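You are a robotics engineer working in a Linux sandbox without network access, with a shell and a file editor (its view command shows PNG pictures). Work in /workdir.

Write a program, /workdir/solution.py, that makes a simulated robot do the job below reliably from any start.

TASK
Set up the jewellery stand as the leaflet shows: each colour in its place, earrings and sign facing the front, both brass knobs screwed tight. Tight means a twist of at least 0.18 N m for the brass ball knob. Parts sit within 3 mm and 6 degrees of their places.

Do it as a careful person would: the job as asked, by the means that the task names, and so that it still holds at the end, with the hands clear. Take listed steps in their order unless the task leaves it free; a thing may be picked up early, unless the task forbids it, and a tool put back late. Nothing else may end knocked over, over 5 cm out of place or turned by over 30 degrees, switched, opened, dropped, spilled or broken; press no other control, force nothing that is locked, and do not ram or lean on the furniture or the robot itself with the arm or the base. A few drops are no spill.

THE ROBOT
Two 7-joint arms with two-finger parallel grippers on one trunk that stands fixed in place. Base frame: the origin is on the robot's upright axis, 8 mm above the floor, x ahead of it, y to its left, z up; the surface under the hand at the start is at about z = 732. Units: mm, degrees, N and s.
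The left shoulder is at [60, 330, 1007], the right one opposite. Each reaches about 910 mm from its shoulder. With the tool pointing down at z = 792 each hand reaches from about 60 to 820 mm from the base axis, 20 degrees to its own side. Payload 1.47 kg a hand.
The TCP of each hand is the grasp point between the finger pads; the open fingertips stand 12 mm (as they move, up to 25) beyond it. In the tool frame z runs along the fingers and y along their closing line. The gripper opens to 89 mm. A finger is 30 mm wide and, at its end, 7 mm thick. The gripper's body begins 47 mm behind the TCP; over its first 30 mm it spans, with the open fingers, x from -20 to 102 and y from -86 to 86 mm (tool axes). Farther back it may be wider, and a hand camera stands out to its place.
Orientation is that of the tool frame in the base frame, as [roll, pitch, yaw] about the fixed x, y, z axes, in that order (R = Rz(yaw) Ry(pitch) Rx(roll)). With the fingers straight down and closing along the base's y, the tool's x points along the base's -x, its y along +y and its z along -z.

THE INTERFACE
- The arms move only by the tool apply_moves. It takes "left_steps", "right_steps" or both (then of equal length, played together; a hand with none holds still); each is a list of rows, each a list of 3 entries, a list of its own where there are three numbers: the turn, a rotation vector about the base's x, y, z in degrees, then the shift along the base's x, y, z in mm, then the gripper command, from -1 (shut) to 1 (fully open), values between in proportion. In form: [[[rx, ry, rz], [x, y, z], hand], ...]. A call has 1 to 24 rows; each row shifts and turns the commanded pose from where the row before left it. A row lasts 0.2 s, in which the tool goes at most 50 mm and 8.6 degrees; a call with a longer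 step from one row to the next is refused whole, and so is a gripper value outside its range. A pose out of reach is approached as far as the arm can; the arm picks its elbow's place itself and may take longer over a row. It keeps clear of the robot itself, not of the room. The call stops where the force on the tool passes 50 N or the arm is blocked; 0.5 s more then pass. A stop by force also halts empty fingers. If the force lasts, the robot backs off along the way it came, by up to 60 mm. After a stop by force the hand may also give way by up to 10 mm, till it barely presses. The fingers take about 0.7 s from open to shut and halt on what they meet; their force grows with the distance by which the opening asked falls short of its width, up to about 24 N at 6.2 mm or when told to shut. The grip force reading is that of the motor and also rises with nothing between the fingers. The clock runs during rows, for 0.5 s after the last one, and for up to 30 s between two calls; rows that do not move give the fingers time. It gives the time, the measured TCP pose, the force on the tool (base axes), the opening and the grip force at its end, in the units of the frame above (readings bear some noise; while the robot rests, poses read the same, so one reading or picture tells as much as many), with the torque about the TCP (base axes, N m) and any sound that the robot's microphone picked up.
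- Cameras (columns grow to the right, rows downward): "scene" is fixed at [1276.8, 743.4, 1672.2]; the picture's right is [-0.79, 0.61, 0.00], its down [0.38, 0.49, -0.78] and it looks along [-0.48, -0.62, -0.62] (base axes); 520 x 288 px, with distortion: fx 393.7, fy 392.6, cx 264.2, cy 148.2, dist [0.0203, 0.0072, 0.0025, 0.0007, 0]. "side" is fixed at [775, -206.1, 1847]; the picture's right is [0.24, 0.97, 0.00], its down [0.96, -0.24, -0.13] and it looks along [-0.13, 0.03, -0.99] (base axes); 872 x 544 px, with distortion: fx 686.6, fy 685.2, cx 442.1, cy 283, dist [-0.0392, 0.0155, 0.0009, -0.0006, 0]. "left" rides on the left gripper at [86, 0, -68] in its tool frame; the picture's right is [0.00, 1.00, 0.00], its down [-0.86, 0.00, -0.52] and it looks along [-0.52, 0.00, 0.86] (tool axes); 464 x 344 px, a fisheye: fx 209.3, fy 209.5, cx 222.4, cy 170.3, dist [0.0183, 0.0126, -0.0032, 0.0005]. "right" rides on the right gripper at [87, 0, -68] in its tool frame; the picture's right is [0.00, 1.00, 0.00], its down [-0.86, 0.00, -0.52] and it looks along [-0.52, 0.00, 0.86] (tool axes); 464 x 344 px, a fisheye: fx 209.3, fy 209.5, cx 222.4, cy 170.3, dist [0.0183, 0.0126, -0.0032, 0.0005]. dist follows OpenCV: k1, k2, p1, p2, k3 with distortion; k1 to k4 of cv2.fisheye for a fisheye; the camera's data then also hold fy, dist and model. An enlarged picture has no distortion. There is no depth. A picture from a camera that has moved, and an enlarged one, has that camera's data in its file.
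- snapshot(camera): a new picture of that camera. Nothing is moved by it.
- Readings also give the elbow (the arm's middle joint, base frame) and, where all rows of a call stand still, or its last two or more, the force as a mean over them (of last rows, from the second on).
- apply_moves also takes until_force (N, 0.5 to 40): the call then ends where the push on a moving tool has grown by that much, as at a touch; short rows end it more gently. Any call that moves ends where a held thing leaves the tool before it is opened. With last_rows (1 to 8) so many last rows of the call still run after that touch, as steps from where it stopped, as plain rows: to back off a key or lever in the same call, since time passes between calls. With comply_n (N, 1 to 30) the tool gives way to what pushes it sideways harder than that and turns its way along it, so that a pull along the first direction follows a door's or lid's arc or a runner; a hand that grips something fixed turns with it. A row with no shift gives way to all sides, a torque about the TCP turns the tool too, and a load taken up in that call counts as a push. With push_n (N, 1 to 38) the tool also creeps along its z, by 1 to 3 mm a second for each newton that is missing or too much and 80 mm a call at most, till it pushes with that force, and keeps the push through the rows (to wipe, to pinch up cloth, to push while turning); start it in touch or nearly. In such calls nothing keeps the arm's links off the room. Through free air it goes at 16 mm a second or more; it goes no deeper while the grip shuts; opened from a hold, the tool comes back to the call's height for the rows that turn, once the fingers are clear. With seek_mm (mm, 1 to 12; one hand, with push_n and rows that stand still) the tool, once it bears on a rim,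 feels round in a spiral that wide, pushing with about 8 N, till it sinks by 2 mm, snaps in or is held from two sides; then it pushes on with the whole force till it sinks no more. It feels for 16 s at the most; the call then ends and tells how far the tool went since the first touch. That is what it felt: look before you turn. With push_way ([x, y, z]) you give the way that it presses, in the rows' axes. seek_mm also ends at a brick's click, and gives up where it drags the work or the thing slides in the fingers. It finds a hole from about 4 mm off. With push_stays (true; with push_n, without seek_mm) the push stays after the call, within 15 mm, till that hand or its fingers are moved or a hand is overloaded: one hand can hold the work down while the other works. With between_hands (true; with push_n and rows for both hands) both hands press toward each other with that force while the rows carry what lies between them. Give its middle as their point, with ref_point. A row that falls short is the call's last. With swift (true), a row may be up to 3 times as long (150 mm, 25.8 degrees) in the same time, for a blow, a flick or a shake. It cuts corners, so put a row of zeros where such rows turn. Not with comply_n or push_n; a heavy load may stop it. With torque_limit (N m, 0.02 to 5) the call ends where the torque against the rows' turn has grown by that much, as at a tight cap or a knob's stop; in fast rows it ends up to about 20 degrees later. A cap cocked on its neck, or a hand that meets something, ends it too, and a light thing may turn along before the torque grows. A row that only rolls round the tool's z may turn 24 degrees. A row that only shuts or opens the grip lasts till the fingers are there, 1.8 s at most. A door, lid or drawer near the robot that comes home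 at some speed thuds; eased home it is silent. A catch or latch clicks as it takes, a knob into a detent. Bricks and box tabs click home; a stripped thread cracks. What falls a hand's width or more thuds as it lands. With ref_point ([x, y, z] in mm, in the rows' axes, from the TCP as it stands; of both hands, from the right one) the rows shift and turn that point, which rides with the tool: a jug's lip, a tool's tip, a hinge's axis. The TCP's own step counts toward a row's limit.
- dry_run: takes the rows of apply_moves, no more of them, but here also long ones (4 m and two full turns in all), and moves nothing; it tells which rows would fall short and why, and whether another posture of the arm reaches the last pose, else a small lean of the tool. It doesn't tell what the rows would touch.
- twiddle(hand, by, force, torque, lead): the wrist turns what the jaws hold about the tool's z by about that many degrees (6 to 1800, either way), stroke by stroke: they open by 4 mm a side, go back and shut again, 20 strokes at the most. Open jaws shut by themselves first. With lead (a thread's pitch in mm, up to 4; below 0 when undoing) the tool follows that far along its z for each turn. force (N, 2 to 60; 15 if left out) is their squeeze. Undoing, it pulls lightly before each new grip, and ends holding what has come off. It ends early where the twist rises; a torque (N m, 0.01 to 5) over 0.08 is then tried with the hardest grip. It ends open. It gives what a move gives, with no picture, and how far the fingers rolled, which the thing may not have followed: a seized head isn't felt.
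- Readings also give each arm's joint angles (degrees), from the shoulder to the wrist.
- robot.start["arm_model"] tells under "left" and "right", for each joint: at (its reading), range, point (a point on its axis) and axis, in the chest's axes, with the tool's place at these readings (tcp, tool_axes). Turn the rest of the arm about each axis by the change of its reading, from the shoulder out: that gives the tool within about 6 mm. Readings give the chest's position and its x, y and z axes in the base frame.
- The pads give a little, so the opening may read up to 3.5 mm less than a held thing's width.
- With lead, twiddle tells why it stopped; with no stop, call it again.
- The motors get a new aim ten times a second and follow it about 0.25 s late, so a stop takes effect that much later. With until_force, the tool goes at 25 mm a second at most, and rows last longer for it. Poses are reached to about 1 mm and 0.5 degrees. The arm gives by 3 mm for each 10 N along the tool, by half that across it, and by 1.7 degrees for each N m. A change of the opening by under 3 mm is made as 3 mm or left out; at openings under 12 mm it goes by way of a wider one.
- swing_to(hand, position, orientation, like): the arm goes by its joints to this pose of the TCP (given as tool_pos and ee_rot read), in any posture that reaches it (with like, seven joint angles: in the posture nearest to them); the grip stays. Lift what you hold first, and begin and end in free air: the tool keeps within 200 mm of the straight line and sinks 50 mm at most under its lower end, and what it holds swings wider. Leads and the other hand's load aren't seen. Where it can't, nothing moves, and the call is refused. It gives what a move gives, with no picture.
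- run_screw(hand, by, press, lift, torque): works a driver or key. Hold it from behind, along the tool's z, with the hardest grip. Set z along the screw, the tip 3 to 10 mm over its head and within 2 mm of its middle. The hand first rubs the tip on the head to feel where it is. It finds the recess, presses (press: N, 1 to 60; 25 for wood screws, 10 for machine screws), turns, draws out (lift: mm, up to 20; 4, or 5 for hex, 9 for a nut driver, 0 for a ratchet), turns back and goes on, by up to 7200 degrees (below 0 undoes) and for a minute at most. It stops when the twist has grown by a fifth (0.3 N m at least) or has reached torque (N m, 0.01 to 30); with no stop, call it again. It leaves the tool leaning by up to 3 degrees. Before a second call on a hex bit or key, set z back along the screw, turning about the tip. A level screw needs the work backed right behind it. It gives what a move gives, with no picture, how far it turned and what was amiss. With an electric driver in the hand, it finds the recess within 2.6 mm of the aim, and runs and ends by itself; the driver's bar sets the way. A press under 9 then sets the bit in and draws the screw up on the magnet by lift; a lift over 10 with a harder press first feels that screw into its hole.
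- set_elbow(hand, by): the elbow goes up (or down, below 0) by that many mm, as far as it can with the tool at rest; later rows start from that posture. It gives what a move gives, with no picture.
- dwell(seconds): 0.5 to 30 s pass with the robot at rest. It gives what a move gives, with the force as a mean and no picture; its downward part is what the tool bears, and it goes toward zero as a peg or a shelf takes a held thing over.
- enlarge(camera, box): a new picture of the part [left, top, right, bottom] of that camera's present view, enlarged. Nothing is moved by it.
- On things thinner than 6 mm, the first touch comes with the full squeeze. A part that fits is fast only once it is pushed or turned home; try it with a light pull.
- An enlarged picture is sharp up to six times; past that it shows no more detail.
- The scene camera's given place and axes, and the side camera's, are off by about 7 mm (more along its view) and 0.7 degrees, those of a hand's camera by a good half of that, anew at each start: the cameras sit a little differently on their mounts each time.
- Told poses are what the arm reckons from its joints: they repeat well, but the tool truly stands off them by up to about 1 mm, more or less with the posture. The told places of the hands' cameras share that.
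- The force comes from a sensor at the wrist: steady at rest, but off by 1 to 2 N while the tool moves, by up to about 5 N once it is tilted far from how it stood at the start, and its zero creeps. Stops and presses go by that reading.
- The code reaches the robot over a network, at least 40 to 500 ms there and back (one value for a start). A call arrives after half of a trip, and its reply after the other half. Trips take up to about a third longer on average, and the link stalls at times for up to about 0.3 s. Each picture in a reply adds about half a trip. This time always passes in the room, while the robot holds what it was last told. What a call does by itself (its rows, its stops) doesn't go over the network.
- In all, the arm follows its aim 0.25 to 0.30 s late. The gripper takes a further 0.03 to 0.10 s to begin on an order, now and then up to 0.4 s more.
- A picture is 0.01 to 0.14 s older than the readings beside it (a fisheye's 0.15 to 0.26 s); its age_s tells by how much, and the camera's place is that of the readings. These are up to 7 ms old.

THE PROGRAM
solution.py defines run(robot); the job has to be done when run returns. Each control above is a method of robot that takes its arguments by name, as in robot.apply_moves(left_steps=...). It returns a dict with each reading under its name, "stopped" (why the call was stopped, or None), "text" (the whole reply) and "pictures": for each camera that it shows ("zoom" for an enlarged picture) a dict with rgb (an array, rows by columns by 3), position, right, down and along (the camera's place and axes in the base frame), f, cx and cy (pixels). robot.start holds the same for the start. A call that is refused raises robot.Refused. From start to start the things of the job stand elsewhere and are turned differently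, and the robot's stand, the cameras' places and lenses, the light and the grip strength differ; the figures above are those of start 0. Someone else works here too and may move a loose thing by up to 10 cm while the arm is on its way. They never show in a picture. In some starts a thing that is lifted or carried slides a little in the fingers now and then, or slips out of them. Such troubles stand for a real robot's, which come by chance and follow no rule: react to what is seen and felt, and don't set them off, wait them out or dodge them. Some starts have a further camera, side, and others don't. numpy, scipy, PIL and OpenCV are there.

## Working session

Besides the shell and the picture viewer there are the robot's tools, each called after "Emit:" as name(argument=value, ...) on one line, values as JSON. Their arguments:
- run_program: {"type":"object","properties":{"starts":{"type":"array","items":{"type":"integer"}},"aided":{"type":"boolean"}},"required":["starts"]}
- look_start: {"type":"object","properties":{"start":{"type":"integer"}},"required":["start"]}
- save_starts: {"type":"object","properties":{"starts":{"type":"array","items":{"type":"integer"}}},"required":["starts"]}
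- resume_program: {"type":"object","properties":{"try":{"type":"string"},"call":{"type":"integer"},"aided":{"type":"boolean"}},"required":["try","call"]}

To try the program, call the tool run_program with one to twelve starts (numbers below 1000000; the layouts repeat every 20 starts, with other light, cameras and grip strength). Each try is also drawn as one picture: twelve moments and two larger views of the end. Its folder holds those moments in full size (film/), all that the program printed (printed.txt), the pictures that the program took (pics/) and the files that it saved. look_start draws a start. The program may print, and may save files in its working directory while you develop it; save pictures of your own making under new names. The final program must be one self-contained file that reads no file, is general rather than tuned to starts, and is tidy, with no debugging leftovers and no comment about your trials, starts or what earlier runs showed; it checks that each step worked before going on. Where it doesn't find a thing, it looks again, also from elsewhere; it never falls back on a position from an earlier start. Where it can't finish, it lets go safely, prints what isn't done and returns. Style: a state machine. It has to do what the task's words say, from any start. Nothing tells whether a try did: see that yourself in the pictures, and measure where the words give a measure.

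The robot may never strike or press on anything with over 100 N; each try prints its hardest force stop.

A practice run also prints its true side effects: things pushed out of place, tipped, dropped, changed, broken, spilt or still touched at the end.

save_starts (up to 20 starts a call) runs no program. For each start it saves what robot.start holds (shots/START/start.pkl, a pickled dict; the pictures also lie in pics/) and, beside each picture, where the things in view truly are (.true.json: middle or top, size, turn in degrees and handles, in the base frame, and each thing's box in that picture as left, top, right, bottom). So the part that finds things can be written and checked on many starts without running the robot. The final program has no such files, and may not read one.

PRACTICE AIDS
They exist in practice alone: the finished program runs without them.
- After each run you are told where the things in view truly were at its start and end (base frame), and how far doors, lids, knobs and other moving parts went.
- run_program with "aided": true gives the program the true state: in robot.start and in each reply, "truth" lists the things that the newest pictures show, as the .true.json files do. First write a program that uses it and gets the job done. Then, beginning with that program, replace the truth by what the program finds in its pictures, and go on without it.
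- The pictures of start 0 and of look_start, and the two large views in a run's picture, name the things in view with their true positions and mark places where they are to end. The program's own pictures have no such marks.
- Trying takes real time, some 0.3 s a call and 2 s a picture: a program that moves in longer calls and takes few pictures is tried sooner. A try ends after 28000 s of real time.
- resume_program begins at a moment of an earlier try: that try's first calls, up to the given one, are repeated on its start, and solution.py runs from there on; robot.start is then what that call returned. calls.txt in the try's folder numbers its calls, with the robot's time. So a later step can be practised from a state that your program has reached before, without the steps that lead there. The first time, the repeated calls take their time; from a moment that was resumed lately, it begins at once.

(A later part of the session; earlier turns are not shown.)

```bash
cd /workdir && ls && wc -l src/* dbg.py x.py
```

```text
base0.py
build.py
data
dbg.py
dev.py
dims.py
e1.py
e2.py
e3.py
e4.py
ed.py
m1.py
m10.py
m11.py
m12.py
m13.py
m14.py
m15.py
m16.py
m17.py
m18.py
m19.py
m2.py
m2b.py
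m3.py
m4.py
m5.py
m6.py
m7.py
m8.py
m9.py
mo.py
o0.txt
o1.txt
pics
runs
shapes.pkl
shots
solution.py
src
src_old1
start0
t1.py
t2.py
t3.py
t4.py
t5.py
tools.py
v
x.py
   225 src/10_geometry.py
   214 src/20_kit.py
   314 src/30_pictures.py
   334 src/35_scene.py
    94 src/40_arm.py
   286 src/45_hand.py
   340 src/50_plan.py
   111 src/55_look.py
   352 src/60_job.py
    97 dbg.py
    23 x.py
  2390 total
```

```bash
cd /workdir && cat src/60_job.py
```

```text
# ---------------------------------------------------------------------------
# The job, as a state machine
# ---------------------------------------------------------------------------

SIGHTING = 25.0
MOST_ATTEMPTS, MOST_MISSES = 16, 4
KNOB_OPENING = KNOB_WIDTH + 12
TIGHT, FIRM = 0.21, 0.26  # N m: the least twist that counts, and the twist to aim at

State = enum.Enum("State", "SURVEY CHOOSE LOCATE PLAN APPROACH DRAG GRASP CARRY ALIGN SEAT SET_DOWN RELEASE VERIFY "
                           "MOUNT SCREW TIGHTEN INSPECT RECOVER FINISH")


@dataclass(eq=False)
class Step:
    """Filling one place on the stand or, if there are solids to keep off, moving a part out of their way."""

    kind: str
    index: int = 0
    part: Thing = None
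    keep_off: list = field(default_factory=list)
    tight: bool = False
    done: bool = False
    attempts: int = 0

    def takes(self, part):
        return part.kind == self.kind and (self.kind not in LEAFLET_COLOURS
                                           or part.colour == LEAFLET_COLOURS[self.kind][self.index])

    def __str__(self):
        return f"clearing away the {self.part}" if self.keep_off else f"{self.kind} {self.index + 1}"


def sits_at(part, place):
    """Whether a part is straight and fully down in a place, which then holds it within the tolerance."""
    off, period = inverse(place) @ part.pose, SYMMETRY[part.kind]
    twist = abs((heading(off[:3, 0]) + period / 2) % period - period / 2) if period else 0
    miss = apply(off, part.shape.middle) - part.shape.middle
    return norm(miss[:2]) < 5 and abs(miss[2]) < 2.8 and max(tilt_of(off), twist) < 4.5


class Job:
    """Each state is a method that returns the next state, or raises a Setback."""

    def __init__(self, robot):
        link, self.scene = Link(robot), Scene()
        self.hands = left, right = [Hand(link, self.scene, side) for side in ("left", "right")]
        left.other, right.other = right, left
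        self.lookout = Lookout(self.scene, self.hands)
        self.steps = [Step(kind, index) for kind, places in PLACES.items() for index in range(len(places))]
        self.step, self.hand, self.move, self.target = self.steps[0], right, None, None
        self.snags, self.failed = collections.Counter(), collections.defaultdict(list)
        self.stroke, self.turned, self.misses = [], 0.0, 0
        self.surveyed = self.inspected = False

    def run(self, state=State.SURVEY):
        while state:
            try:
                state = getattr(self, "on_" + state.name.lower())()
            except Setback as setback:
                print(f"{self.step}: {setback}")
                self.step.attempts += 1
                state = State.RECOVER if self.step.attempts < MOST_ATTEMPTS else State.FINISH

    @property
    def part(self):
        return self.step.part

    def place(self, step):
        return self.scene.places(step.kind)[step.index]

    def planner(self):
        return Planner(self.scene, self.hands, self.part, self.failed[self.part])

    def entry(self, reach):
        """How far above a station the part begins to engage with it."""
        return FITS[self.part.kind][1] if reach.station.seat else 0

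    def tool_for_pick(self):
        return self.part.pose @ self.move.pick.variant @ self.move.grasp.pose

    def tool_over(self, pose, height):
        return shift(z=height) @ pose @ self.move.put.variant @ inverse(self.hand.grip)

    def height_left(self):
        """How far the held part is above its target."""
        return (self.hand.tool - self.tool_over(self.target, 0))[2, 3]

    def blame_grasp(self, complaint):
        self.failed[self.part].append((self.hand, self.move.grasp))
        return Setback(complaint)

    def clear_away(self, parts, solids):
        self.steps[:0] = [Step(part.kind, part=part, keep_off=solids) for part in parts]
        return State.CHOOSE

    def judge(self, otherwise):
        """The state that follows from where the part has just been seen."""
        step, part, place = self.step, self.part, self.place(self.step)
        if step.keep_off:
            step.done = all(gap_between((part.shape, part.pose), solid, 45) >= 45 if solid[0] is SHAPES["plinth"]
                            else gap_between((part.shape, part.pose), solid, 12) >= 12 for solid in step.keep_off)
        elif step.kind == "knob":
            threaded = norm(apply(inverse(place), part.pose[:3, 3]) - 2 * Z) < 5
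            if threaded and not step.tight:
                return State.MOUNT
            step.done = step.tight = threaded
        else:
            step.done = sits_at(part, place)
        return State.CHOOSE if step.done else otherwise

    def on_survey(self):
        scene, kinds = self.scene, list(PLACES)
        for hand in self.hands:
            hand.unfold()
        self.lookout.survey()
        self.surveyed = True
        self.steps = [Step(s.kind, s.index, tight=s.tight, attempts=s.attempts) for s in self.steps if not s.keep_off]
        self.steps.sort(key=lambda s: (kinds.index(s.kind), -norm(self.place(s)[:3, 3] - scene.tray_of(s.kind).middle)))
        return self.clear_away(scene.overshadowed(), [(scene.plinth.shape, scene.plinth.pose)])

    def on_choose(self):
        """Take the next step. Among steps of one kind, parts that have given trouble come last."""
        waiting = [step for step in self.steps if not step.done]
        if not self.surveyed or not waiting:
            return State.INSPECT if self.surveyed else State.SURVEY
        placed = [step.part for step in self.steps if step.done and not step.keep_off]
        pairs = [(step, part) for step in waiting for part in self.scene.parts
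                 if step.kind == waiting[0].kind and step.takes(part) and part not in placed]

        def rank(pair):
            step, part = pair
            there = part.pose is not None and norm((part.pose - self.place(step))[:3, 3]) < 8
            return (not there, self.snags[part], waiting.index(step), part is not step.part,
                    999 if part.pose is None else tilt_of(part.pose))

        self.step, self.step.part = (waiting[0], waiting[0].part) if waiting[0].keep_off else min(pairs, key=rank)
        return State.LOCATE

    def on_locate(self):
        if self.part.pose is None or not self.lookout.locate(self.part):
            self.lookout.search(self.part)
        return self.judge(State.PLAN)

    def on_plan(self):
        step, part, planner = self.step, self.part, self.planner()
        step.attempts += 1
        if step.attempts >= MOST_ATTEMPTS:
            raise Setback("too many attempts")
        if step.keep_off:
            self.move = planner.carry_aside(step.keep_off)
            step.done = not self.move
            return State.APPROACH if self.move else State.CHOOSE
        way = way_into(part.kind, self.place(step))
        if not self.scene.in_the_way(part, way):
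            self.move = planner.first_carry(self.place(step))
            if not self.move and (self.snags[part] or len(PLACES[part.kind]) == 1):
                self.move = planner.drag(self.place(step))
            if not self.move:
                self.snags[part] += 1
                raise Setback(f"no grip takes the {part} to its place for now")
            if not self.move.drags:
                return State.APPROACH
            way = way_along(part.pose, self.move.put.station.pose)
        blockers = self.scene.in_the_way(part, way)
        return self.clear_away(blockers, [(part.shape, pose) for pose in way]) if blockers else State.APPROACH

    def on_approach(self):
        self.hand = hand = self.move.hand
        part = self.part
        hand.open(self.move.pick.opening)
        hand.travel(shift(z=HOVER) @ self.tool_for_pick())
        score, pose = self.scene.refind(part, hand.zoom(part.middle, part.shape.radius + 15))
        if score < FAINT:
            raise self.blame_grasp(f"the {part} is no longer where it was")
        part.pose, self.inspected = pose, False
        return State.DRAG if self.move.drags else State.GRASP

    def on_drag(self):
        hand, end = self.hand, self.move.put.station.pose
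        hand.lower_to(shift(z=2) @ self.tool_for_pick())
        hand.press(2, 5)
        tool = end @ self.move.grasp.pose
        hand.slide(straight(hand.aim, shift(z=(hand.aim - tool)[2, 3]) @ tool, 3), 5)
        hand.rise(HOVER)
        self.part.pose = end
        return State.LOCATE

    def on_grasp(self):
        hand = self.hand
        if hand.lower_to(self.tool_for_pick()) > 2:
            raise self.blame_grasp("the fingers have met something on their way down")
        self.part.pose = self.part.pose @ self.move.pick.variant
        if not hand.pinch(self.part, self.move.grasp.width):
            raise self.blame_grasp(f"the fingers have not shut on the {self.part}")
        hand.rise(max(22, self.entry(self.move.pick) + 8))
        self.misses = 0
        return State.CARRY

    def on_carry(self):
        self.hand.travel(self.tool_over(self.move.put.station.pose, self.entry(self.move.put) + SIGHTING))
        return State.ALIGN

    def on_align(self):
        """Measure the held part and its target in the same pictures."""
        scene, hand, part, move, station = self.scene, self.hand, self.part, self.move, self.move.put.station
        mouth = apply(station.pose, self.entry(move.put) * Z)
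        pictures = [hand.zoom((part.middle + mouth) / 2, part.shape.radius + SIGHTING), hand.snapshot()]
        if hand.regrip(pictures[0]) and self.misses < MOST_MISSES:
            self.misses += 1
            move.put = self.planner().put_down(hand, station) or move.put
            return State.CARRY
        board, change = scene.board_under(station.pose), None
        if board:
            change = scene.anchor(board, pictures, part)
        if change is not None:
            station.pose = change @ station.pose
        elif board is scene.plinth:
            self.surveyed = False
            raise Setback("the plinth is no longer where it was")
        on_stand = station.seat and board is scene.plinth
        self.target = scene.true_place(part.kind, station.pose, pictures) if on_stand else station.pose
        return State.SEAT if station.seat else State.SET_DOWN

    def on_seat(self):
        """Press the part home, rubbing it over the rim if it does not sink at once."""
        hand, kind, entry = self.hand, self.part.kind, self.entry(self.move.put)
        above, home = self.tool_over(self.target, entry + 2.5), FITS[kind][2]
        hand.go(straight(hand.aim, above, 7) + [above])
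        weight = hand.weight
        hand.press(entry + 2.5, 6)
        if self.height_left() > home:
            hand.slide([shift(*point) @ hand.aim for point in (*circle(1.5, 0, 10), 0 * Z)], 3)
            hand.press(self.height_left(), 6)
        self.misses += 1
        if self.height_left() <= home or (kind in SLOTTED and self.misses >= MOST_MISSES):
            return State.RELEASE
        hand.rise(9)
        if kind == "knob" and hand.weight > weight + 0.6:  # The post comes along, so the thread has taken.
            hand.press(9, 6)
            return State.RELEASE
        hand.rise(entry + 5)
        if self.misses >= MOST_MISSES:
            raise self.blame_grasp(f"the {self.part} does not go into its place")
        return State.CARRY

    def on_set_down(self):
        self.hand.lower_to(self.tool_over(self.target, -0.5))
        return State.RELEASE

    def on_release(self):
        if self.part.kind in SLOTTED:
            self.hand.steady(self.tool_over(self.target, max(1.0, self.height_left())))
        self.hand.open(self.move.put.opening)
        self.hand.rise(HOVER)
        variant = self.move.put.variant
        self.part.pose = self.target @ variant if tilt_of(variant) < 1 else self.target
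        return State.VERIFY if self.move.put.station.goal else State.LOCATE

    def on_verify(self):
        scene, part = self.scene, self.part
        score, pose = scene.find_in(part, [self.hand.zoom(part.middle, part.shape.radius + 15)], part.pose)
        if score < LIKELY:
            return State.LOCATE
        part.pose = pose
        return self.judge(State.LOCATE)

    def on_mount(self):
        """Bring open fingers round a knob that sits on its thread."""
        self.target = self.place(self.step)
        self.target[:2, 3] = (self.target[:2, 3] + self.part.pose[:2, 3]) / 2
        self.hand, grasp, yaws = self.planner().stroke(self.target)
        self.stroke, self.turned = [self.target @ turn(yaw * Z) @ grasp.pose for yaw in yaws], 0.0
        self.hand.open(KNOB_OPENING)
        self.hand.travel(shift(z=HOVER) @ self.stroke[0])
        if self.hand.lower_to(self.stroke[0]) > 2:
            raise Setback("the fingers have met something on their way down")
        return State.SCREW

    def on_screw(self):
        """Turn the knob by one stroke, and come back with open fingers."""
        hand = self.hand
        if self.turned > 1.7 * THREAD_TURNS * 360:
            raise Setback("the knob turns without getting tight")
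        if not hand.shut(KNOB_WIDTH):
            raise Setback("the fingers have not shut on the knob")
        resists = hand.move(self.stroke, torque_limit=0.15)
        self.unwind()
        return State.TIGHTEN if resists else State.SCREW

    def unwind(self):
        hand, stroke = self.hand, self.stroke
        here = np.argmin([norm(turn_between(tool, hand.tool)) for tool in stroke])
        self.turned += 10 + here * norm(turn_between(*stroke[:2]))
        hand.open(KNOB_OPENING)
        hand.go(straight(hand.aim, stroke[here]) + stroke[here::-1])

    def on_tighten(self):
        """Turn the knob on in small steps, until the wrist feels a firm twist."""
        hand, axis_point = self.hand, self.target[:3, 3]
        slack, most = hand.twist(axis_point), 0.0
        hand.shut(KNOB_WIDTH)
        for yaw in np.arange(2.5, min(33, 7.5 * len(self.stroke) - 7), 2.5):
            hand.go([turn(-yaw * Z, axis_point) @ self.stroke[0]] * 2)
            most = max(most, hand.twist(axis_point) - slack)
            if most >= FIRM:
                break
        self.unwind()
        if most < TIGHT:
            return State.SCREW
        print(f"{self.step}: tightened with {most:.2f} N m")
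        self.step.tight, self.part.pose = True, self.target
        hand.rise(HOVER)
        return State.VERIFY

    def on_inspect(self):
        """Look the finished stand over, and go back to any part that is not plainly in its place."""
        scene = self.scene
        if self.inspected:
            return State.FINISH
        self.inspected = True
        pictures = self.lookout.views(scene.plinth.middle + 40 * Z, 170, 2)
        scene.anchor(scene.plinth, pictures)
        for step in (step for step in self.steps if not step.keep_off):
            part = step.part
            score = scene.find_in(part, pictures, self.place(step))[0]
            step.done = score > FAINT and sits_at(part, self.place(step))
        return State.CHOOSE

    def on_recover(self):
        """Take a held part back to where it came from, or else set it down where it is; then get clear."""
        hand, move = self.hand, self.move
        if hand.held and move.pick:
            move.put, move.pick, self.misses = move.pick, None, 0
            return State.CARRY
        for hand in self.hands:
            hand.withdraw()
        return State.CHOOSE

    def on_finish(self):
        for hand in self.hands:
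            try:
                hand.withdraw()
                hand.park()
            except Setback as setback:
                print(f"Getting clear: {setback}")
        waiting = [str(step) for step in self.steps if not step.done and not step.keep_off]
        print("Not done: " + ", ".join(waiting) if waiting else "The stand is set up.")


def run(robot):
    Job(robot).run()
```

```bash
cd /workdir && cat src/45_hand.py; cat x.py; cat dbg.py
```

```text
# ---------------------------------------------------------------------------
# The hands: moving, gripping and looking
# ---------------------------------------------------------------------------

ROWS_PER_CALL, SETTLING_ROWS = 24, 3
HIGH = 1130.0


class Setback(Exception):
    """A step has not worked out; the job goes on from a fresh look."""


def pointing_down(point, azimuth, lean=0.0):
    """A tool pose with the camera's side toward the azimuth, and the fingers leaning that way."""
    return shift(*point) @ turn(azimuth * Z) @ turn(-lean * Y) @ turn(180 * X)


def straight(start, end, step=30.0):
    """The poses on a straight line, without the first, at most step mm apart."""
    count = int(max(norm(end[:3, 3] - start[:3, 3]) / step, norm(turn_between(start, end)) / 6)) + 1
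    return [blend(start, end, share) for share in np.arange(1, count + 1) / count]


class Link:
    """The robot, with its latest readings."""

    def __init__(self, robot):
        self.robot, self.readings = robot, dict(robot.start)

    def call(self, name, **arguments):
        try:
            reply = getattr(self.robot, name)(**arguments)
        except self.robot.Refused as refusal:
            raise Setback(f"{name} was refused: {refusal}") from refusal
        self.readings.update(reply)
        return reply


class Hand:
    def __init__(self, link, scene, side):
        self.link, self.scene, self.side, self.sign = link, scene, side, 1 if side == "left" else -1
        self.arm = Arm(link.readings, side)
        shot = link.readings["pictures"].get(side) or link.call("snapshot", camera=side)["pictures"][side]
        self.camera = Camera(shot, self.tool)
        self.rest = pointing_down([400, 600 * self.sign, HIGH - 60], 30 * self.sign, 5)
        self.other = None
        self.aim, self.command = self.tool, 1.0
        self.held, self.grip, self.width = None, None, 0.0

    def reading(self, name):
        return np.array(self.link.readings[f"{self.side}_{name}"], float)

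    @property
    def tool(self):
        pose = shift(*self.reading("tool_pos"))
        pose[:3, :3] = Rotation.from_euler("xyz", self.reading("ee_rot"), degrees=True).as_matrix()
        return pose

    @property
    def opening(self):
        return float(np.clip(self.reading("grip_width"), 0, OPEN))

    @property
    def weight(self):
        return -self.reading("force")[2]

    def call(self, name, **arguments):
        reply = self.link.call(name, **arguments)
        if self.held:
            self.held.pose = self.tool @ self.grip
        if name not in ("snapshot", "enlarge"):
            self.aim = self.tool
        return reply

    def move(self, path, **options):
        """Go through a list of poses, one in each row. Returns why the robot stopped short, or None."""
        rows = [[turn_between(a, b).tolist(), (b - a)[:3, 3].tolist(), self.command]
                for a, b in zip([self.aim, *path], path)]
        for first in range(0, len(rows), ROWS_PER_CALL):
            steps = {f"{self.side}_steps": rows[first:first + ROWS_PER_CALL]}
            stopped = self.call("apply_moves", **steps, **options)["stopped"]
            if self.held and (self.opening < 0.4 * self.width or "left the tool" in (stopped or "")):
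                lost, self.held = self.held, None
                lost.pose = shift(z=-self.scene.gap_below(lost.shape, lost.pose)) @ lost.pose
                raise Setback(f"the {lost} has slipped out of the fingers")
            if stopped:
                return stopped
        if "push_n" not in options and norm((path[-1] - self.tool)[:3, 3]) < 2:
            self.aim = blend(path[-1], self.tool, 0.5)  # The joints stick a little, so a reading is only half believed.
        return None

    def go(self, path):
        """Move through free air."""
        stopped = self.move(path)
        if stopped:
            raise Setback(f"the {self.side} arm was stopped: {stopped}")

    def lower_to(self, tool):
        """Come straight down to a pose, feeling for anything in the way. Returns the height that is left."""
        top = max(0, (self.aim - tool)[2, 3])
        heights = [z for z in (*range(302, 13, -8), 8, 4, 1.5, 0, 0) if z <= top]
        self.move(straight(self.aim, shift(z=heights[0]) @ tool) + [shift(z=z) @ tool for z in heights[1:]], until_force=5)
        return (self.tool - tool)[2, 3]

    def twist(self, axis_point):
        """The torque (N m) with which the fingers turn something clockwise about an upright axis."""
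        return self.reading("wrist_torque")[2] + np.cross(self.tool[:3, 3] - axis_point, self.reading("force"))[2] / 1000

    def press(self, depth, force):
        """Sink by about a depth until the tool bears down with a force, giving way to the sides."""
        self.move([self.aim] * min(ROWS_PER_CALL, int(8 + depth / 2.5)), push_n=force, push_way=[0, 0, -1], comply_n=1)

    def slide(self, path, force):
        """Go along a level path while bearing down with a force."""
        self.move(path, push_n=force, push_way=[0, 0, -1])

    def rise(self, height):
        start = self.aim
        self.go([shift(z=min(z, height)) @ start for z in (2, 6, *np.arange(14, height + 12 * SETTLING_ROWS, 12))])

    def open(self, width):
        """Bring the fingers to an opening; whatever they hold is let go."""
        command = float(np.clip(2 * width / OPEN - 1, -1, 1))
        if abs(command - self.command) > 0.02:
            self.command, self.held = command, None
            self.go([self.aim] * 2)

    def shut(self, width):
        """Shut the fingers. Returns whether they have met something of about that width."""
        self.open(0)
        return max(0.3 * width, width - 4) < self.opening < width + 4

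    def steady(self, tool):
        """Loosen the hold on a plate, and keep the fingers so close round it that it comes to rest on its edge."""
        self.go([shift(z=2) @ self.aim] * 2)
        self.open(self.width + 6)
        for _ in range(2):
            self.go(straight(self.aim, tool) + [tool])
        self.open(self.width + 1)
        self.go([self.aim] * 4)

    def pinch(self, part, width):
        """Take hold of a part. Returns whether that has worked."""
        if self.shut(width):
            grip = inverse(self.tool) @ part.pose
            self.held, self.width = part, self.opening
            self.grip = shift(y=-apply(grip, part.shape.middle * Z)[1]) @ grip
        return self.held is not None

    def regrip(self, picture):
        """Measure how the held part sits in the fingers. Returns whether it has slid."""
        part, tool, solids = self.held, self.tool, self.scene.solids(self.held)

        def fitted(tilt, reach, spreads):
            def pose_of(values):
                return tool @ shift(*values[:3]) @ turn(values[3:] + tilt * Y, 15 * Z) @ self.grip

            return pose_of(adjust([(picture, part.shape, pose_of, solids)], spreads, reach))

        def evidence(pose):
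            """Only edges that run across the picture speak for a slide, and a long slide needs more of them."""
            matches, normals = edge_matches(picture, part.shape, pose, solids)
            way = norm(apply(pose, part.shape.cloud) - apply(snug, part.shape.cloud)).max()
            belief = np.interp(way, [0, 1.5, 30], [1, 0.75, 0.35])
            return belief * matches.sum() / max(len(matches), 1) * (matches @ normals[:, 1] ** 2)

        snug = fitted(0, 2.5, [0.3, 0.3, 0.3, 1, 0.15, 1])
        slid = [fitted(tilt, reach, [6, 1, 6, 1, 8, 1]) for tilt in both_ways((8, 16, 26)) for reach in (4, 10)]
        pose = max([snug, *slid], key=evidence)
        moved = norm(apply(pose, part.shape.middle) - part.middle) > 3 or angle(pose[:3, 2], part.pose[:3, 2]) > 4
        part.pose, self.grip = pose, inverse(tool) @ pose
        return moved

    def withdraw(self):
        """Set down whatever the hand holds, let go, and rise clear."""
        if self.held:
            self.lower_to(shift(z=-max(0, self.scene.gap_below(self.held.shape, self.held.pose))) @ self.aim)
        if self.command < -0.9 and self.opening > 1:
            self.open(self.opening + 12)
        self.held = None
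        if self.room(self.tool, self.opening) < 10:
            self.rise(HOVER)

    def room(self, tool, opening, *but):
        """The gap between the scene and the hand, with what it holds, at a pose."""
        gap = self.scene.room(hand_shape(round(opening)), tool, self.held, *but)
        return min(gap, self.scene.room(self.held.shape, tool @ self.grip, self.held)) if self.held else gap

    def passable(self, path, caution):
        """Whether the arm can follow a path and keeps clear of the scene, the more so the greater the caution."""
        postures = self.arm.follow(self.reading("joint angles"), path)
        if postures is None:
            return False
        middles, radii = self.arm.balls(np.vstack([self.reading("joint angles"), postures]))
        gaps = self.scene.room_for_balls(middles, radii, self.held)
        if gaps.min() < min(5.0, gaps[0] - 1):
            return False
        poses = [self.tool, *path]
        ends = [(pose[:3, 3], self.room(pose, self.opening)) for pose in (poses[0], poses[-1])]
        for pose in (pose for a, b in zip(poses, path) for pose in straight(a, b, 14.0)):
            needed = min(9 * caution, *(gap - 1 + 0.15 * caution ** 2 * norm(pose[:3, 3] - end) for end, gap in ends))
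            if self.room(pose, self.opening) < needed:
                return False
        return True

    def routes(self, goal):
        """Paths to a pose, the lowest first: straight up, across as the joints go, and straight down."""
        start = self.tool
        if norm((goal - start)[:3, 3]) < 80 and norm(turn_between(start, goal)) < 25:
            yield straight(start, goal)
        for level in min(start[2, 3], goal[2, 3]) + np.array([0, 20, 45, 75, 110, 150, 200, 260, 330]):
            tops = []
            for end in (start, goal):
                inward = unit((self.arm.shoulder - end[:3, 3]) * [1, 1, 0])
                options = [shift(*(by * inward + max(0, level - end[2, 3]) * Z)) @ end for by in (0, 10, 25, 50, 100, 170)]
                postures, strains = self.arm.postures(options)
                tops.append(postures[np.argmax(strains < np.inf)])
            across = self.arm.forward(np.linspace(*tops, 200))[0]
            length = np.cumsum([max(norm((b - a)[:3, 3]) / (32 if self.held else 42), norm(turn_between(a, b)) / 6.5)
                                for a, b in zip(across, across[1:])])
            steps = np.flatnonzero(np.diff(np.floor(length), prepend=0))
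            yield straight(start, across[0]) + list(across[steps]) + [across[-1]] + straight(across[-1], goal)

    def try_travel(self, goal):
        """Go to a pose if there is a clear path to it. Returns whether there was one."""
        if goal is not self.rest:
            self.other.park()
        for _ in range(2):
            for caution, path in itertools.product((1.0, 0.3), self.routes(goal)):
                if self.passable(path, caution):
                    self.go(path + [goal] * SETTLING_ROWS)
                    return True
            self.call("set_elbow", hand=self.side, by=150)
        return False

    def travel(self, goal):
        if not self.try_travel(goal):
            raise Setback(f"the {self.side} arm finds no clear way")

    def park(self):
        if norm((self.rest - self.tool)[:3, 3]) > 30:
            self.travel(self.rest)

    def unfold(self):
        """From any posture: rise above everything on the table, and swing to the place of rest."""
        self.move(straight(self.tool, shift(z=max(0, HIGH - self.tool[2, 3])) @ self.tool))
        above = shift(z=HIGH - self.rest[2, 3]) @ self.rest
        self.call("swing_to", hand=self.side, position=above[:3, 3].tolist(),
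                  orientation=Rotation.from_matrix(above[:3, :3]).as_euler("xyz", degrees=True).tolist(),
                  like=self.arm.postures(above)[0][0].tolist())

    def snapshot(self):
        return Picture(self.call("snapshot", camera=self.side)["pictures"][self.side], self.camera, self.opening)

    def zoom(self, point, radius):
        """An enlarged picture of what lies within a radius of a point."""
        wide, seen = self.camera.wide, apply(inverse(self.tool @ self.camera.mount), point)
        half = np.clip(wide.shot["f"] * np.arctan(radius / norm(seen)), 24, 0.4 * wide.size.min())
        middle = np.clip(wide.lens(seen), half, wide.size - half)
        reply = self.call("enlarge", camera=self.side, box=[*(middle - half).tolist(), *(middle + half).tolist()])
        return Picture(reply["pictures"]["zoom"], self.camera, self.opening)

    def viewpoints(self, point, distance, earlier=(), *but):
        """Poses from which the camera sees a point from another side than the earlier pictures, the best first."""
        azimuth = heading(point - self.arm.shoulder)
        sides = np.array([turn(bearing * Z)[:3, :3] @ turn(slant * Y)[:3, 2]
                          for slant in (8, 20, 32, 45) for bearing in range(0, 360, 30)])
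        targets = point + np.vstack([circle(8, 6, 6), [[0, 0, 6]]])
        tools, costs = [], []
        for side in sides:
            eye = point + distance * side
            hidden = np.any([shape.hides(apply(inverse(pose), targets), apply(inverse(pose), eye))
                             for shape, pose in self.scene.solids(*but)], axis=0).mean()
            cost = (8 * hidden + abs(angle(side, Z) - 24) / 15
                    + sum(max(0, 32 - angle(side, picture.eye - point)) / 5 for picture in earlier))
            for twist, lean in itertools.product((-70, -35, 0, 35, 70), (0, 15, 30, 45)):
                tool = pointing_down(eye, azimuth + twist, lean) @ shift(*-self.camera.mount[:3, 3])
                off_centre = angle((tool @ self.camera.mount)[:3, :3] @ [0, -0.15, 1], -side)
                if off_centre < 24:
                    tools.append(tool)
                    costs.append(cost + (off_centre / 18) ** 2 + norm(turn_between(self.tool, tool)) / 150)
        postures, strains = self.arm.postures(tools)
        costs = np.where(self.scene.room_for_balls(*self.arm.balls(postures)) > 25, costs + strains, np.inf)
        for index in np.argsort(costs)[:np.isfinite(costs).sum()]:
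            if tools[index][2, 3] > self.scene.table + 90 and self.room(tools[index], OPEN) >= 12:
                yield tools[index]
ONLY=('card',)
STOP=lambda job,name:name=='release'
RESUME=('029_start47',56)
def AFTER(job):
    h,p,sc,T=job.hand,job.part,job.scene,job.target
    base=job.tool_over(T,job.height_left()+1.5);fw=T[:3,0];grip=h.grip;k=[0]
    def look(tag):
        pic=h.zoom(apply(T,35*Z),40);PICS.clear();k[0]+=1
        u=int(pic.project(apply(T,35*Z))[0]);cv2.imwrite('c%03d_%s.png'%(k[0],tag),pic.shot['rgb'][:,max(0,u-70):u+70,::-1])
        t=[t for t in h.link.readings['truth'] if p.colour in t['name']][0]
        return '%s %d/%.0f w%.1f'%(tag,t['tilt'],apply(inverse(T),t['centre'])[0]-3.5,h.opening)
    def to(t):
        h.go(straight(h.aim,t)+[t])
    h.go([shift(z=2)@h.aim]*2);h.open(9)
    for back,off in ((5.2,.2),)*4+((4.2,.2),)*3+((5.2,-.8),)*2+((5.2,1.2),)*2+((6.2,.2),)*2:
        to(shift(*5*fw)@base);h.open(3.4);to(base)
        h.go(straight(h.aim,shift(*-back*fw)@base,1.5)+[shift(*-back*fw)@base]);r=[look('back')];F=h.reading('force')@fw
        t=shift(*off*fw)@base
        h.go(straight(h.aim,t,.7)+[t]*2);e=(h.tool-base)[:3,3]
        r.append(look('cage'))
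        h.open(24);r.append(look('open'));h.link.call('dwell',seconds=20);r.append(look('late'))
        log('V %.1f F %.1f hand %4.1f'%(back,F,e@fw),*r)
    h.open(24);h.rise(40)
import pickle,time,os,sys
np.set_printoptions(precision=1,suppress=True,linewidth=200)
LOG=open('log.txt','w');CALLS=[0];PICS=[];OLD={}
def log(*a): print(*a,file=LOG,flush=True)
def d(a,b): return np.r_[(b-a)[:3,3],turn_between(a,b)]
_call=Link.call
def call(self,name,**k):
    CALLS[0]+=1;r=_call(self,name,**k)
    snd=[l for l in r['text'].split('\n') if l.lower().startswith(('sound','heard','micro'))]
    if r.get('stopped') or snd: log('   call',CALLS[0],name,r.get('stopped'),snd)
    return r
Link.call=call
def keep(f):
    def g(self,*a):
        p=f(self,*a);p.n=CALLS[0];p.side=self.side;PICS.append(p);return p
    return g
Hand.zoom=keep(Hand.zoom);Hand.snapshot=keep(Hand.snapshot)
_fit=fit
def fit(pictures,shape,pose,blockers,*a,**k):
    r=_fit(pictures,shape,pose,blockers,*a,**k);who=sys._getframe(1).f_code.co_name
    if who.startswith('on_') or who in('anchor','true_place'):
        nm=[n for n,s in SHAPES.items() if s is shape][0];m=shift(*shape.middle)
        fr=_fit(pictures,shape,r,blockers,1.6,5,3,3)
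        log('   fit',who,nm,d(pose@m,r@m),'sup',np.array([100*edge_support(p,shape,r,blockers)[0] for p in pictures]).round(),'free',d(r@m,fr@m))
    return r
_find_in=Scene.find_in
def find_in(self,t,pics,seat):
    s,p=_find_in(self,t,pics,seat)
    if sys._getframe(1).f_code.co_name.startswith('on_'): log('   fit find_in',t,'%.2f'%s,None if p is None else d(seat,p))
    return s,p
Scene.find_in=find_in
ONLY=None
_survey=Job.on_survey
def on_survey(self):
    r=_survey(self)
    if ONLY: self.steps=[s for s in self.steps if s.kind in ONLY]
    return r
Job.on_survey=on_survey
_regrip=Hand.regrip
def regrip(self,p):
    old=self.grip;r=_regrip(self,p);m=shift(*self.held.shape.middle)
    log('   regrip',r,d(old@m,self.grip@m),'sup %.2f'%edge_support(p,self.held.shape,self.held.pose,self.scene.solids(self.held))[0]);return r
Hand.regrip=regrip
_press=Hand.press
def press(self,*a):
    t=self.tool;_press(self,*a);log('   press',d(t,self.tool)[:3],self.reading('force'))
Hand.press=press
def save(job,state):
    sc=job.scene;pics=[]
    for p in PICS:
        im=np.ascontiguousarray(p.shot['rgb'][:,:,::-1])
        for t in sc.known():
            _,px,_=p.outline(t.shape,t.pose,sc.solids(t))
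            for u,v in np.round(px).astype(int): im[v,u]=(0,0,255) if t.colour not in('red','pink') else (255,255,0)
        cv2.imwrite('o%04d_%s.png'%(p.n,job.last),im)
        pics.append((p.n,p.side,p.opening,p.shot))
    PICS.clear();OLD.setdefault(CALLS[0],[]).extend(pics);pics=OLD[CALLS[0]];link=job.hands[0].link;keepers=link.robot,link.readings;link.robot=None;link.readings={k:v for k,v in link.readings.items() if k not in('pictures','text')}
    with open('j%04d.pkl'%CALLS[0],'wb') as f: Pk(f).dump((job,state.name if state else None,pics))
    link.robot,link.readings=keepers
class Pk(pickle.Pickler):
    def persistent_id(self,o): return o.__name__ if isinstance(o,type) and globals().get(o.__name__) is o else None
class Un(pickle.Unpickler):
    def persistent_load(self,n): return globals()[n]
class Stop(Exception): pass
def traced(name):
    f=getattr(Job,name)
    def g(self):
        self.last=name[3:]+'_'+self.step.kind+('X' if self.step.keep_off else str(self.step.index));t0=time.process_time();old=self.part.pose if self.part else None
        if STOP(self,name[3:]): raise Stop()
        try: r=f(self)
        except Setback as e: log(CALLS[0],self.last,'SETBACK',e);save(self,State.RECOVER);raise
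        x='';h=self.hand;p=self.part
        if name=='on_survey': x=[self.scene.table,self.scene.plinth.middle]+[d(h.camera.told,h.camera.mount) for h in self.hands]+[str(p) for p in self.scene.parts if p.pose is None]
        if name=='on_locate': x=str(p),p.middle,'tilt %.0f'%angle(p.pose[:3,2],Z),'' if old is None else d(old,p.pose)[:3]
        if name=='on_plan' and r==State.APPROACH: m=self.move;x=m.hand.side,'cost %.1f'%m.cost,'drag'*m.drags,'goal' if m.put.station.goal else m.put.station.pose[:3,3],'lean %.0f/%.0f tilt %.0f'%(angle(self.tool_for_pick()[:3,2],-Z),angle((m.put.station.pose@m.put.variant@m.grasp.pose)[:3,2],-Z),tilt_of(m.put.station.pose@m.put.variant)),m.pick.opening,m.put.opening
        if name=='on_mount': x=h.side,len(self.stroke),'lean %.0f'%angle(self.stroke[0][:3,2],-Z)
        if name=='on_tighten': x=r.name,self.turned
        if name in('on_grasp','on_carry'): x=h.opening,h.reading('grasp_force'),h.reading('force')
        if name=='on_seat': x=r.name,d(self.tool_over(self.target,0),h.tool),h.reading('force')
        if name=='on_verify': x=self.step.done,apply(inverse(self.place(self.step)),p.middle)-p.shape.middle,turn_between(np.eye(4),inverse(self.place(self.step))@p.pose)
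        if name not in('on_choose','on_release','on_screw','on_approach','on_carry','on_align') or r==State.CARRY: log(CALLS[0],self.last,*x,'%.0fs'%(time.process_time()-t0))
        save(self,r);return r
    setattr(Job,name,g)
STOP=lambda job,name:False
RESUME=None
def AFTER(job): pass
def run(robot):
    for n in dir(Job):
        if n.startswith('on_'): traced(n)
    t0=time.time()
    if RESUME:
        job,state,_=Un(open('/workdir/runs/%s/j%04d.pkl'%RESUME,'rb')).load();state=State[state];CALLS[0]=RESUME[1]
        link=job.hands[0].link;link.robot,link.readings=robot,dict(robot.start)
    else: job,state=Job(robot),State.SURVEY
    try: job.run(state)
    except Stop: AFTER(job)
    print('real %.0f s, cpu %.0f s'%(time.time()-t0,time.process_time()))
```

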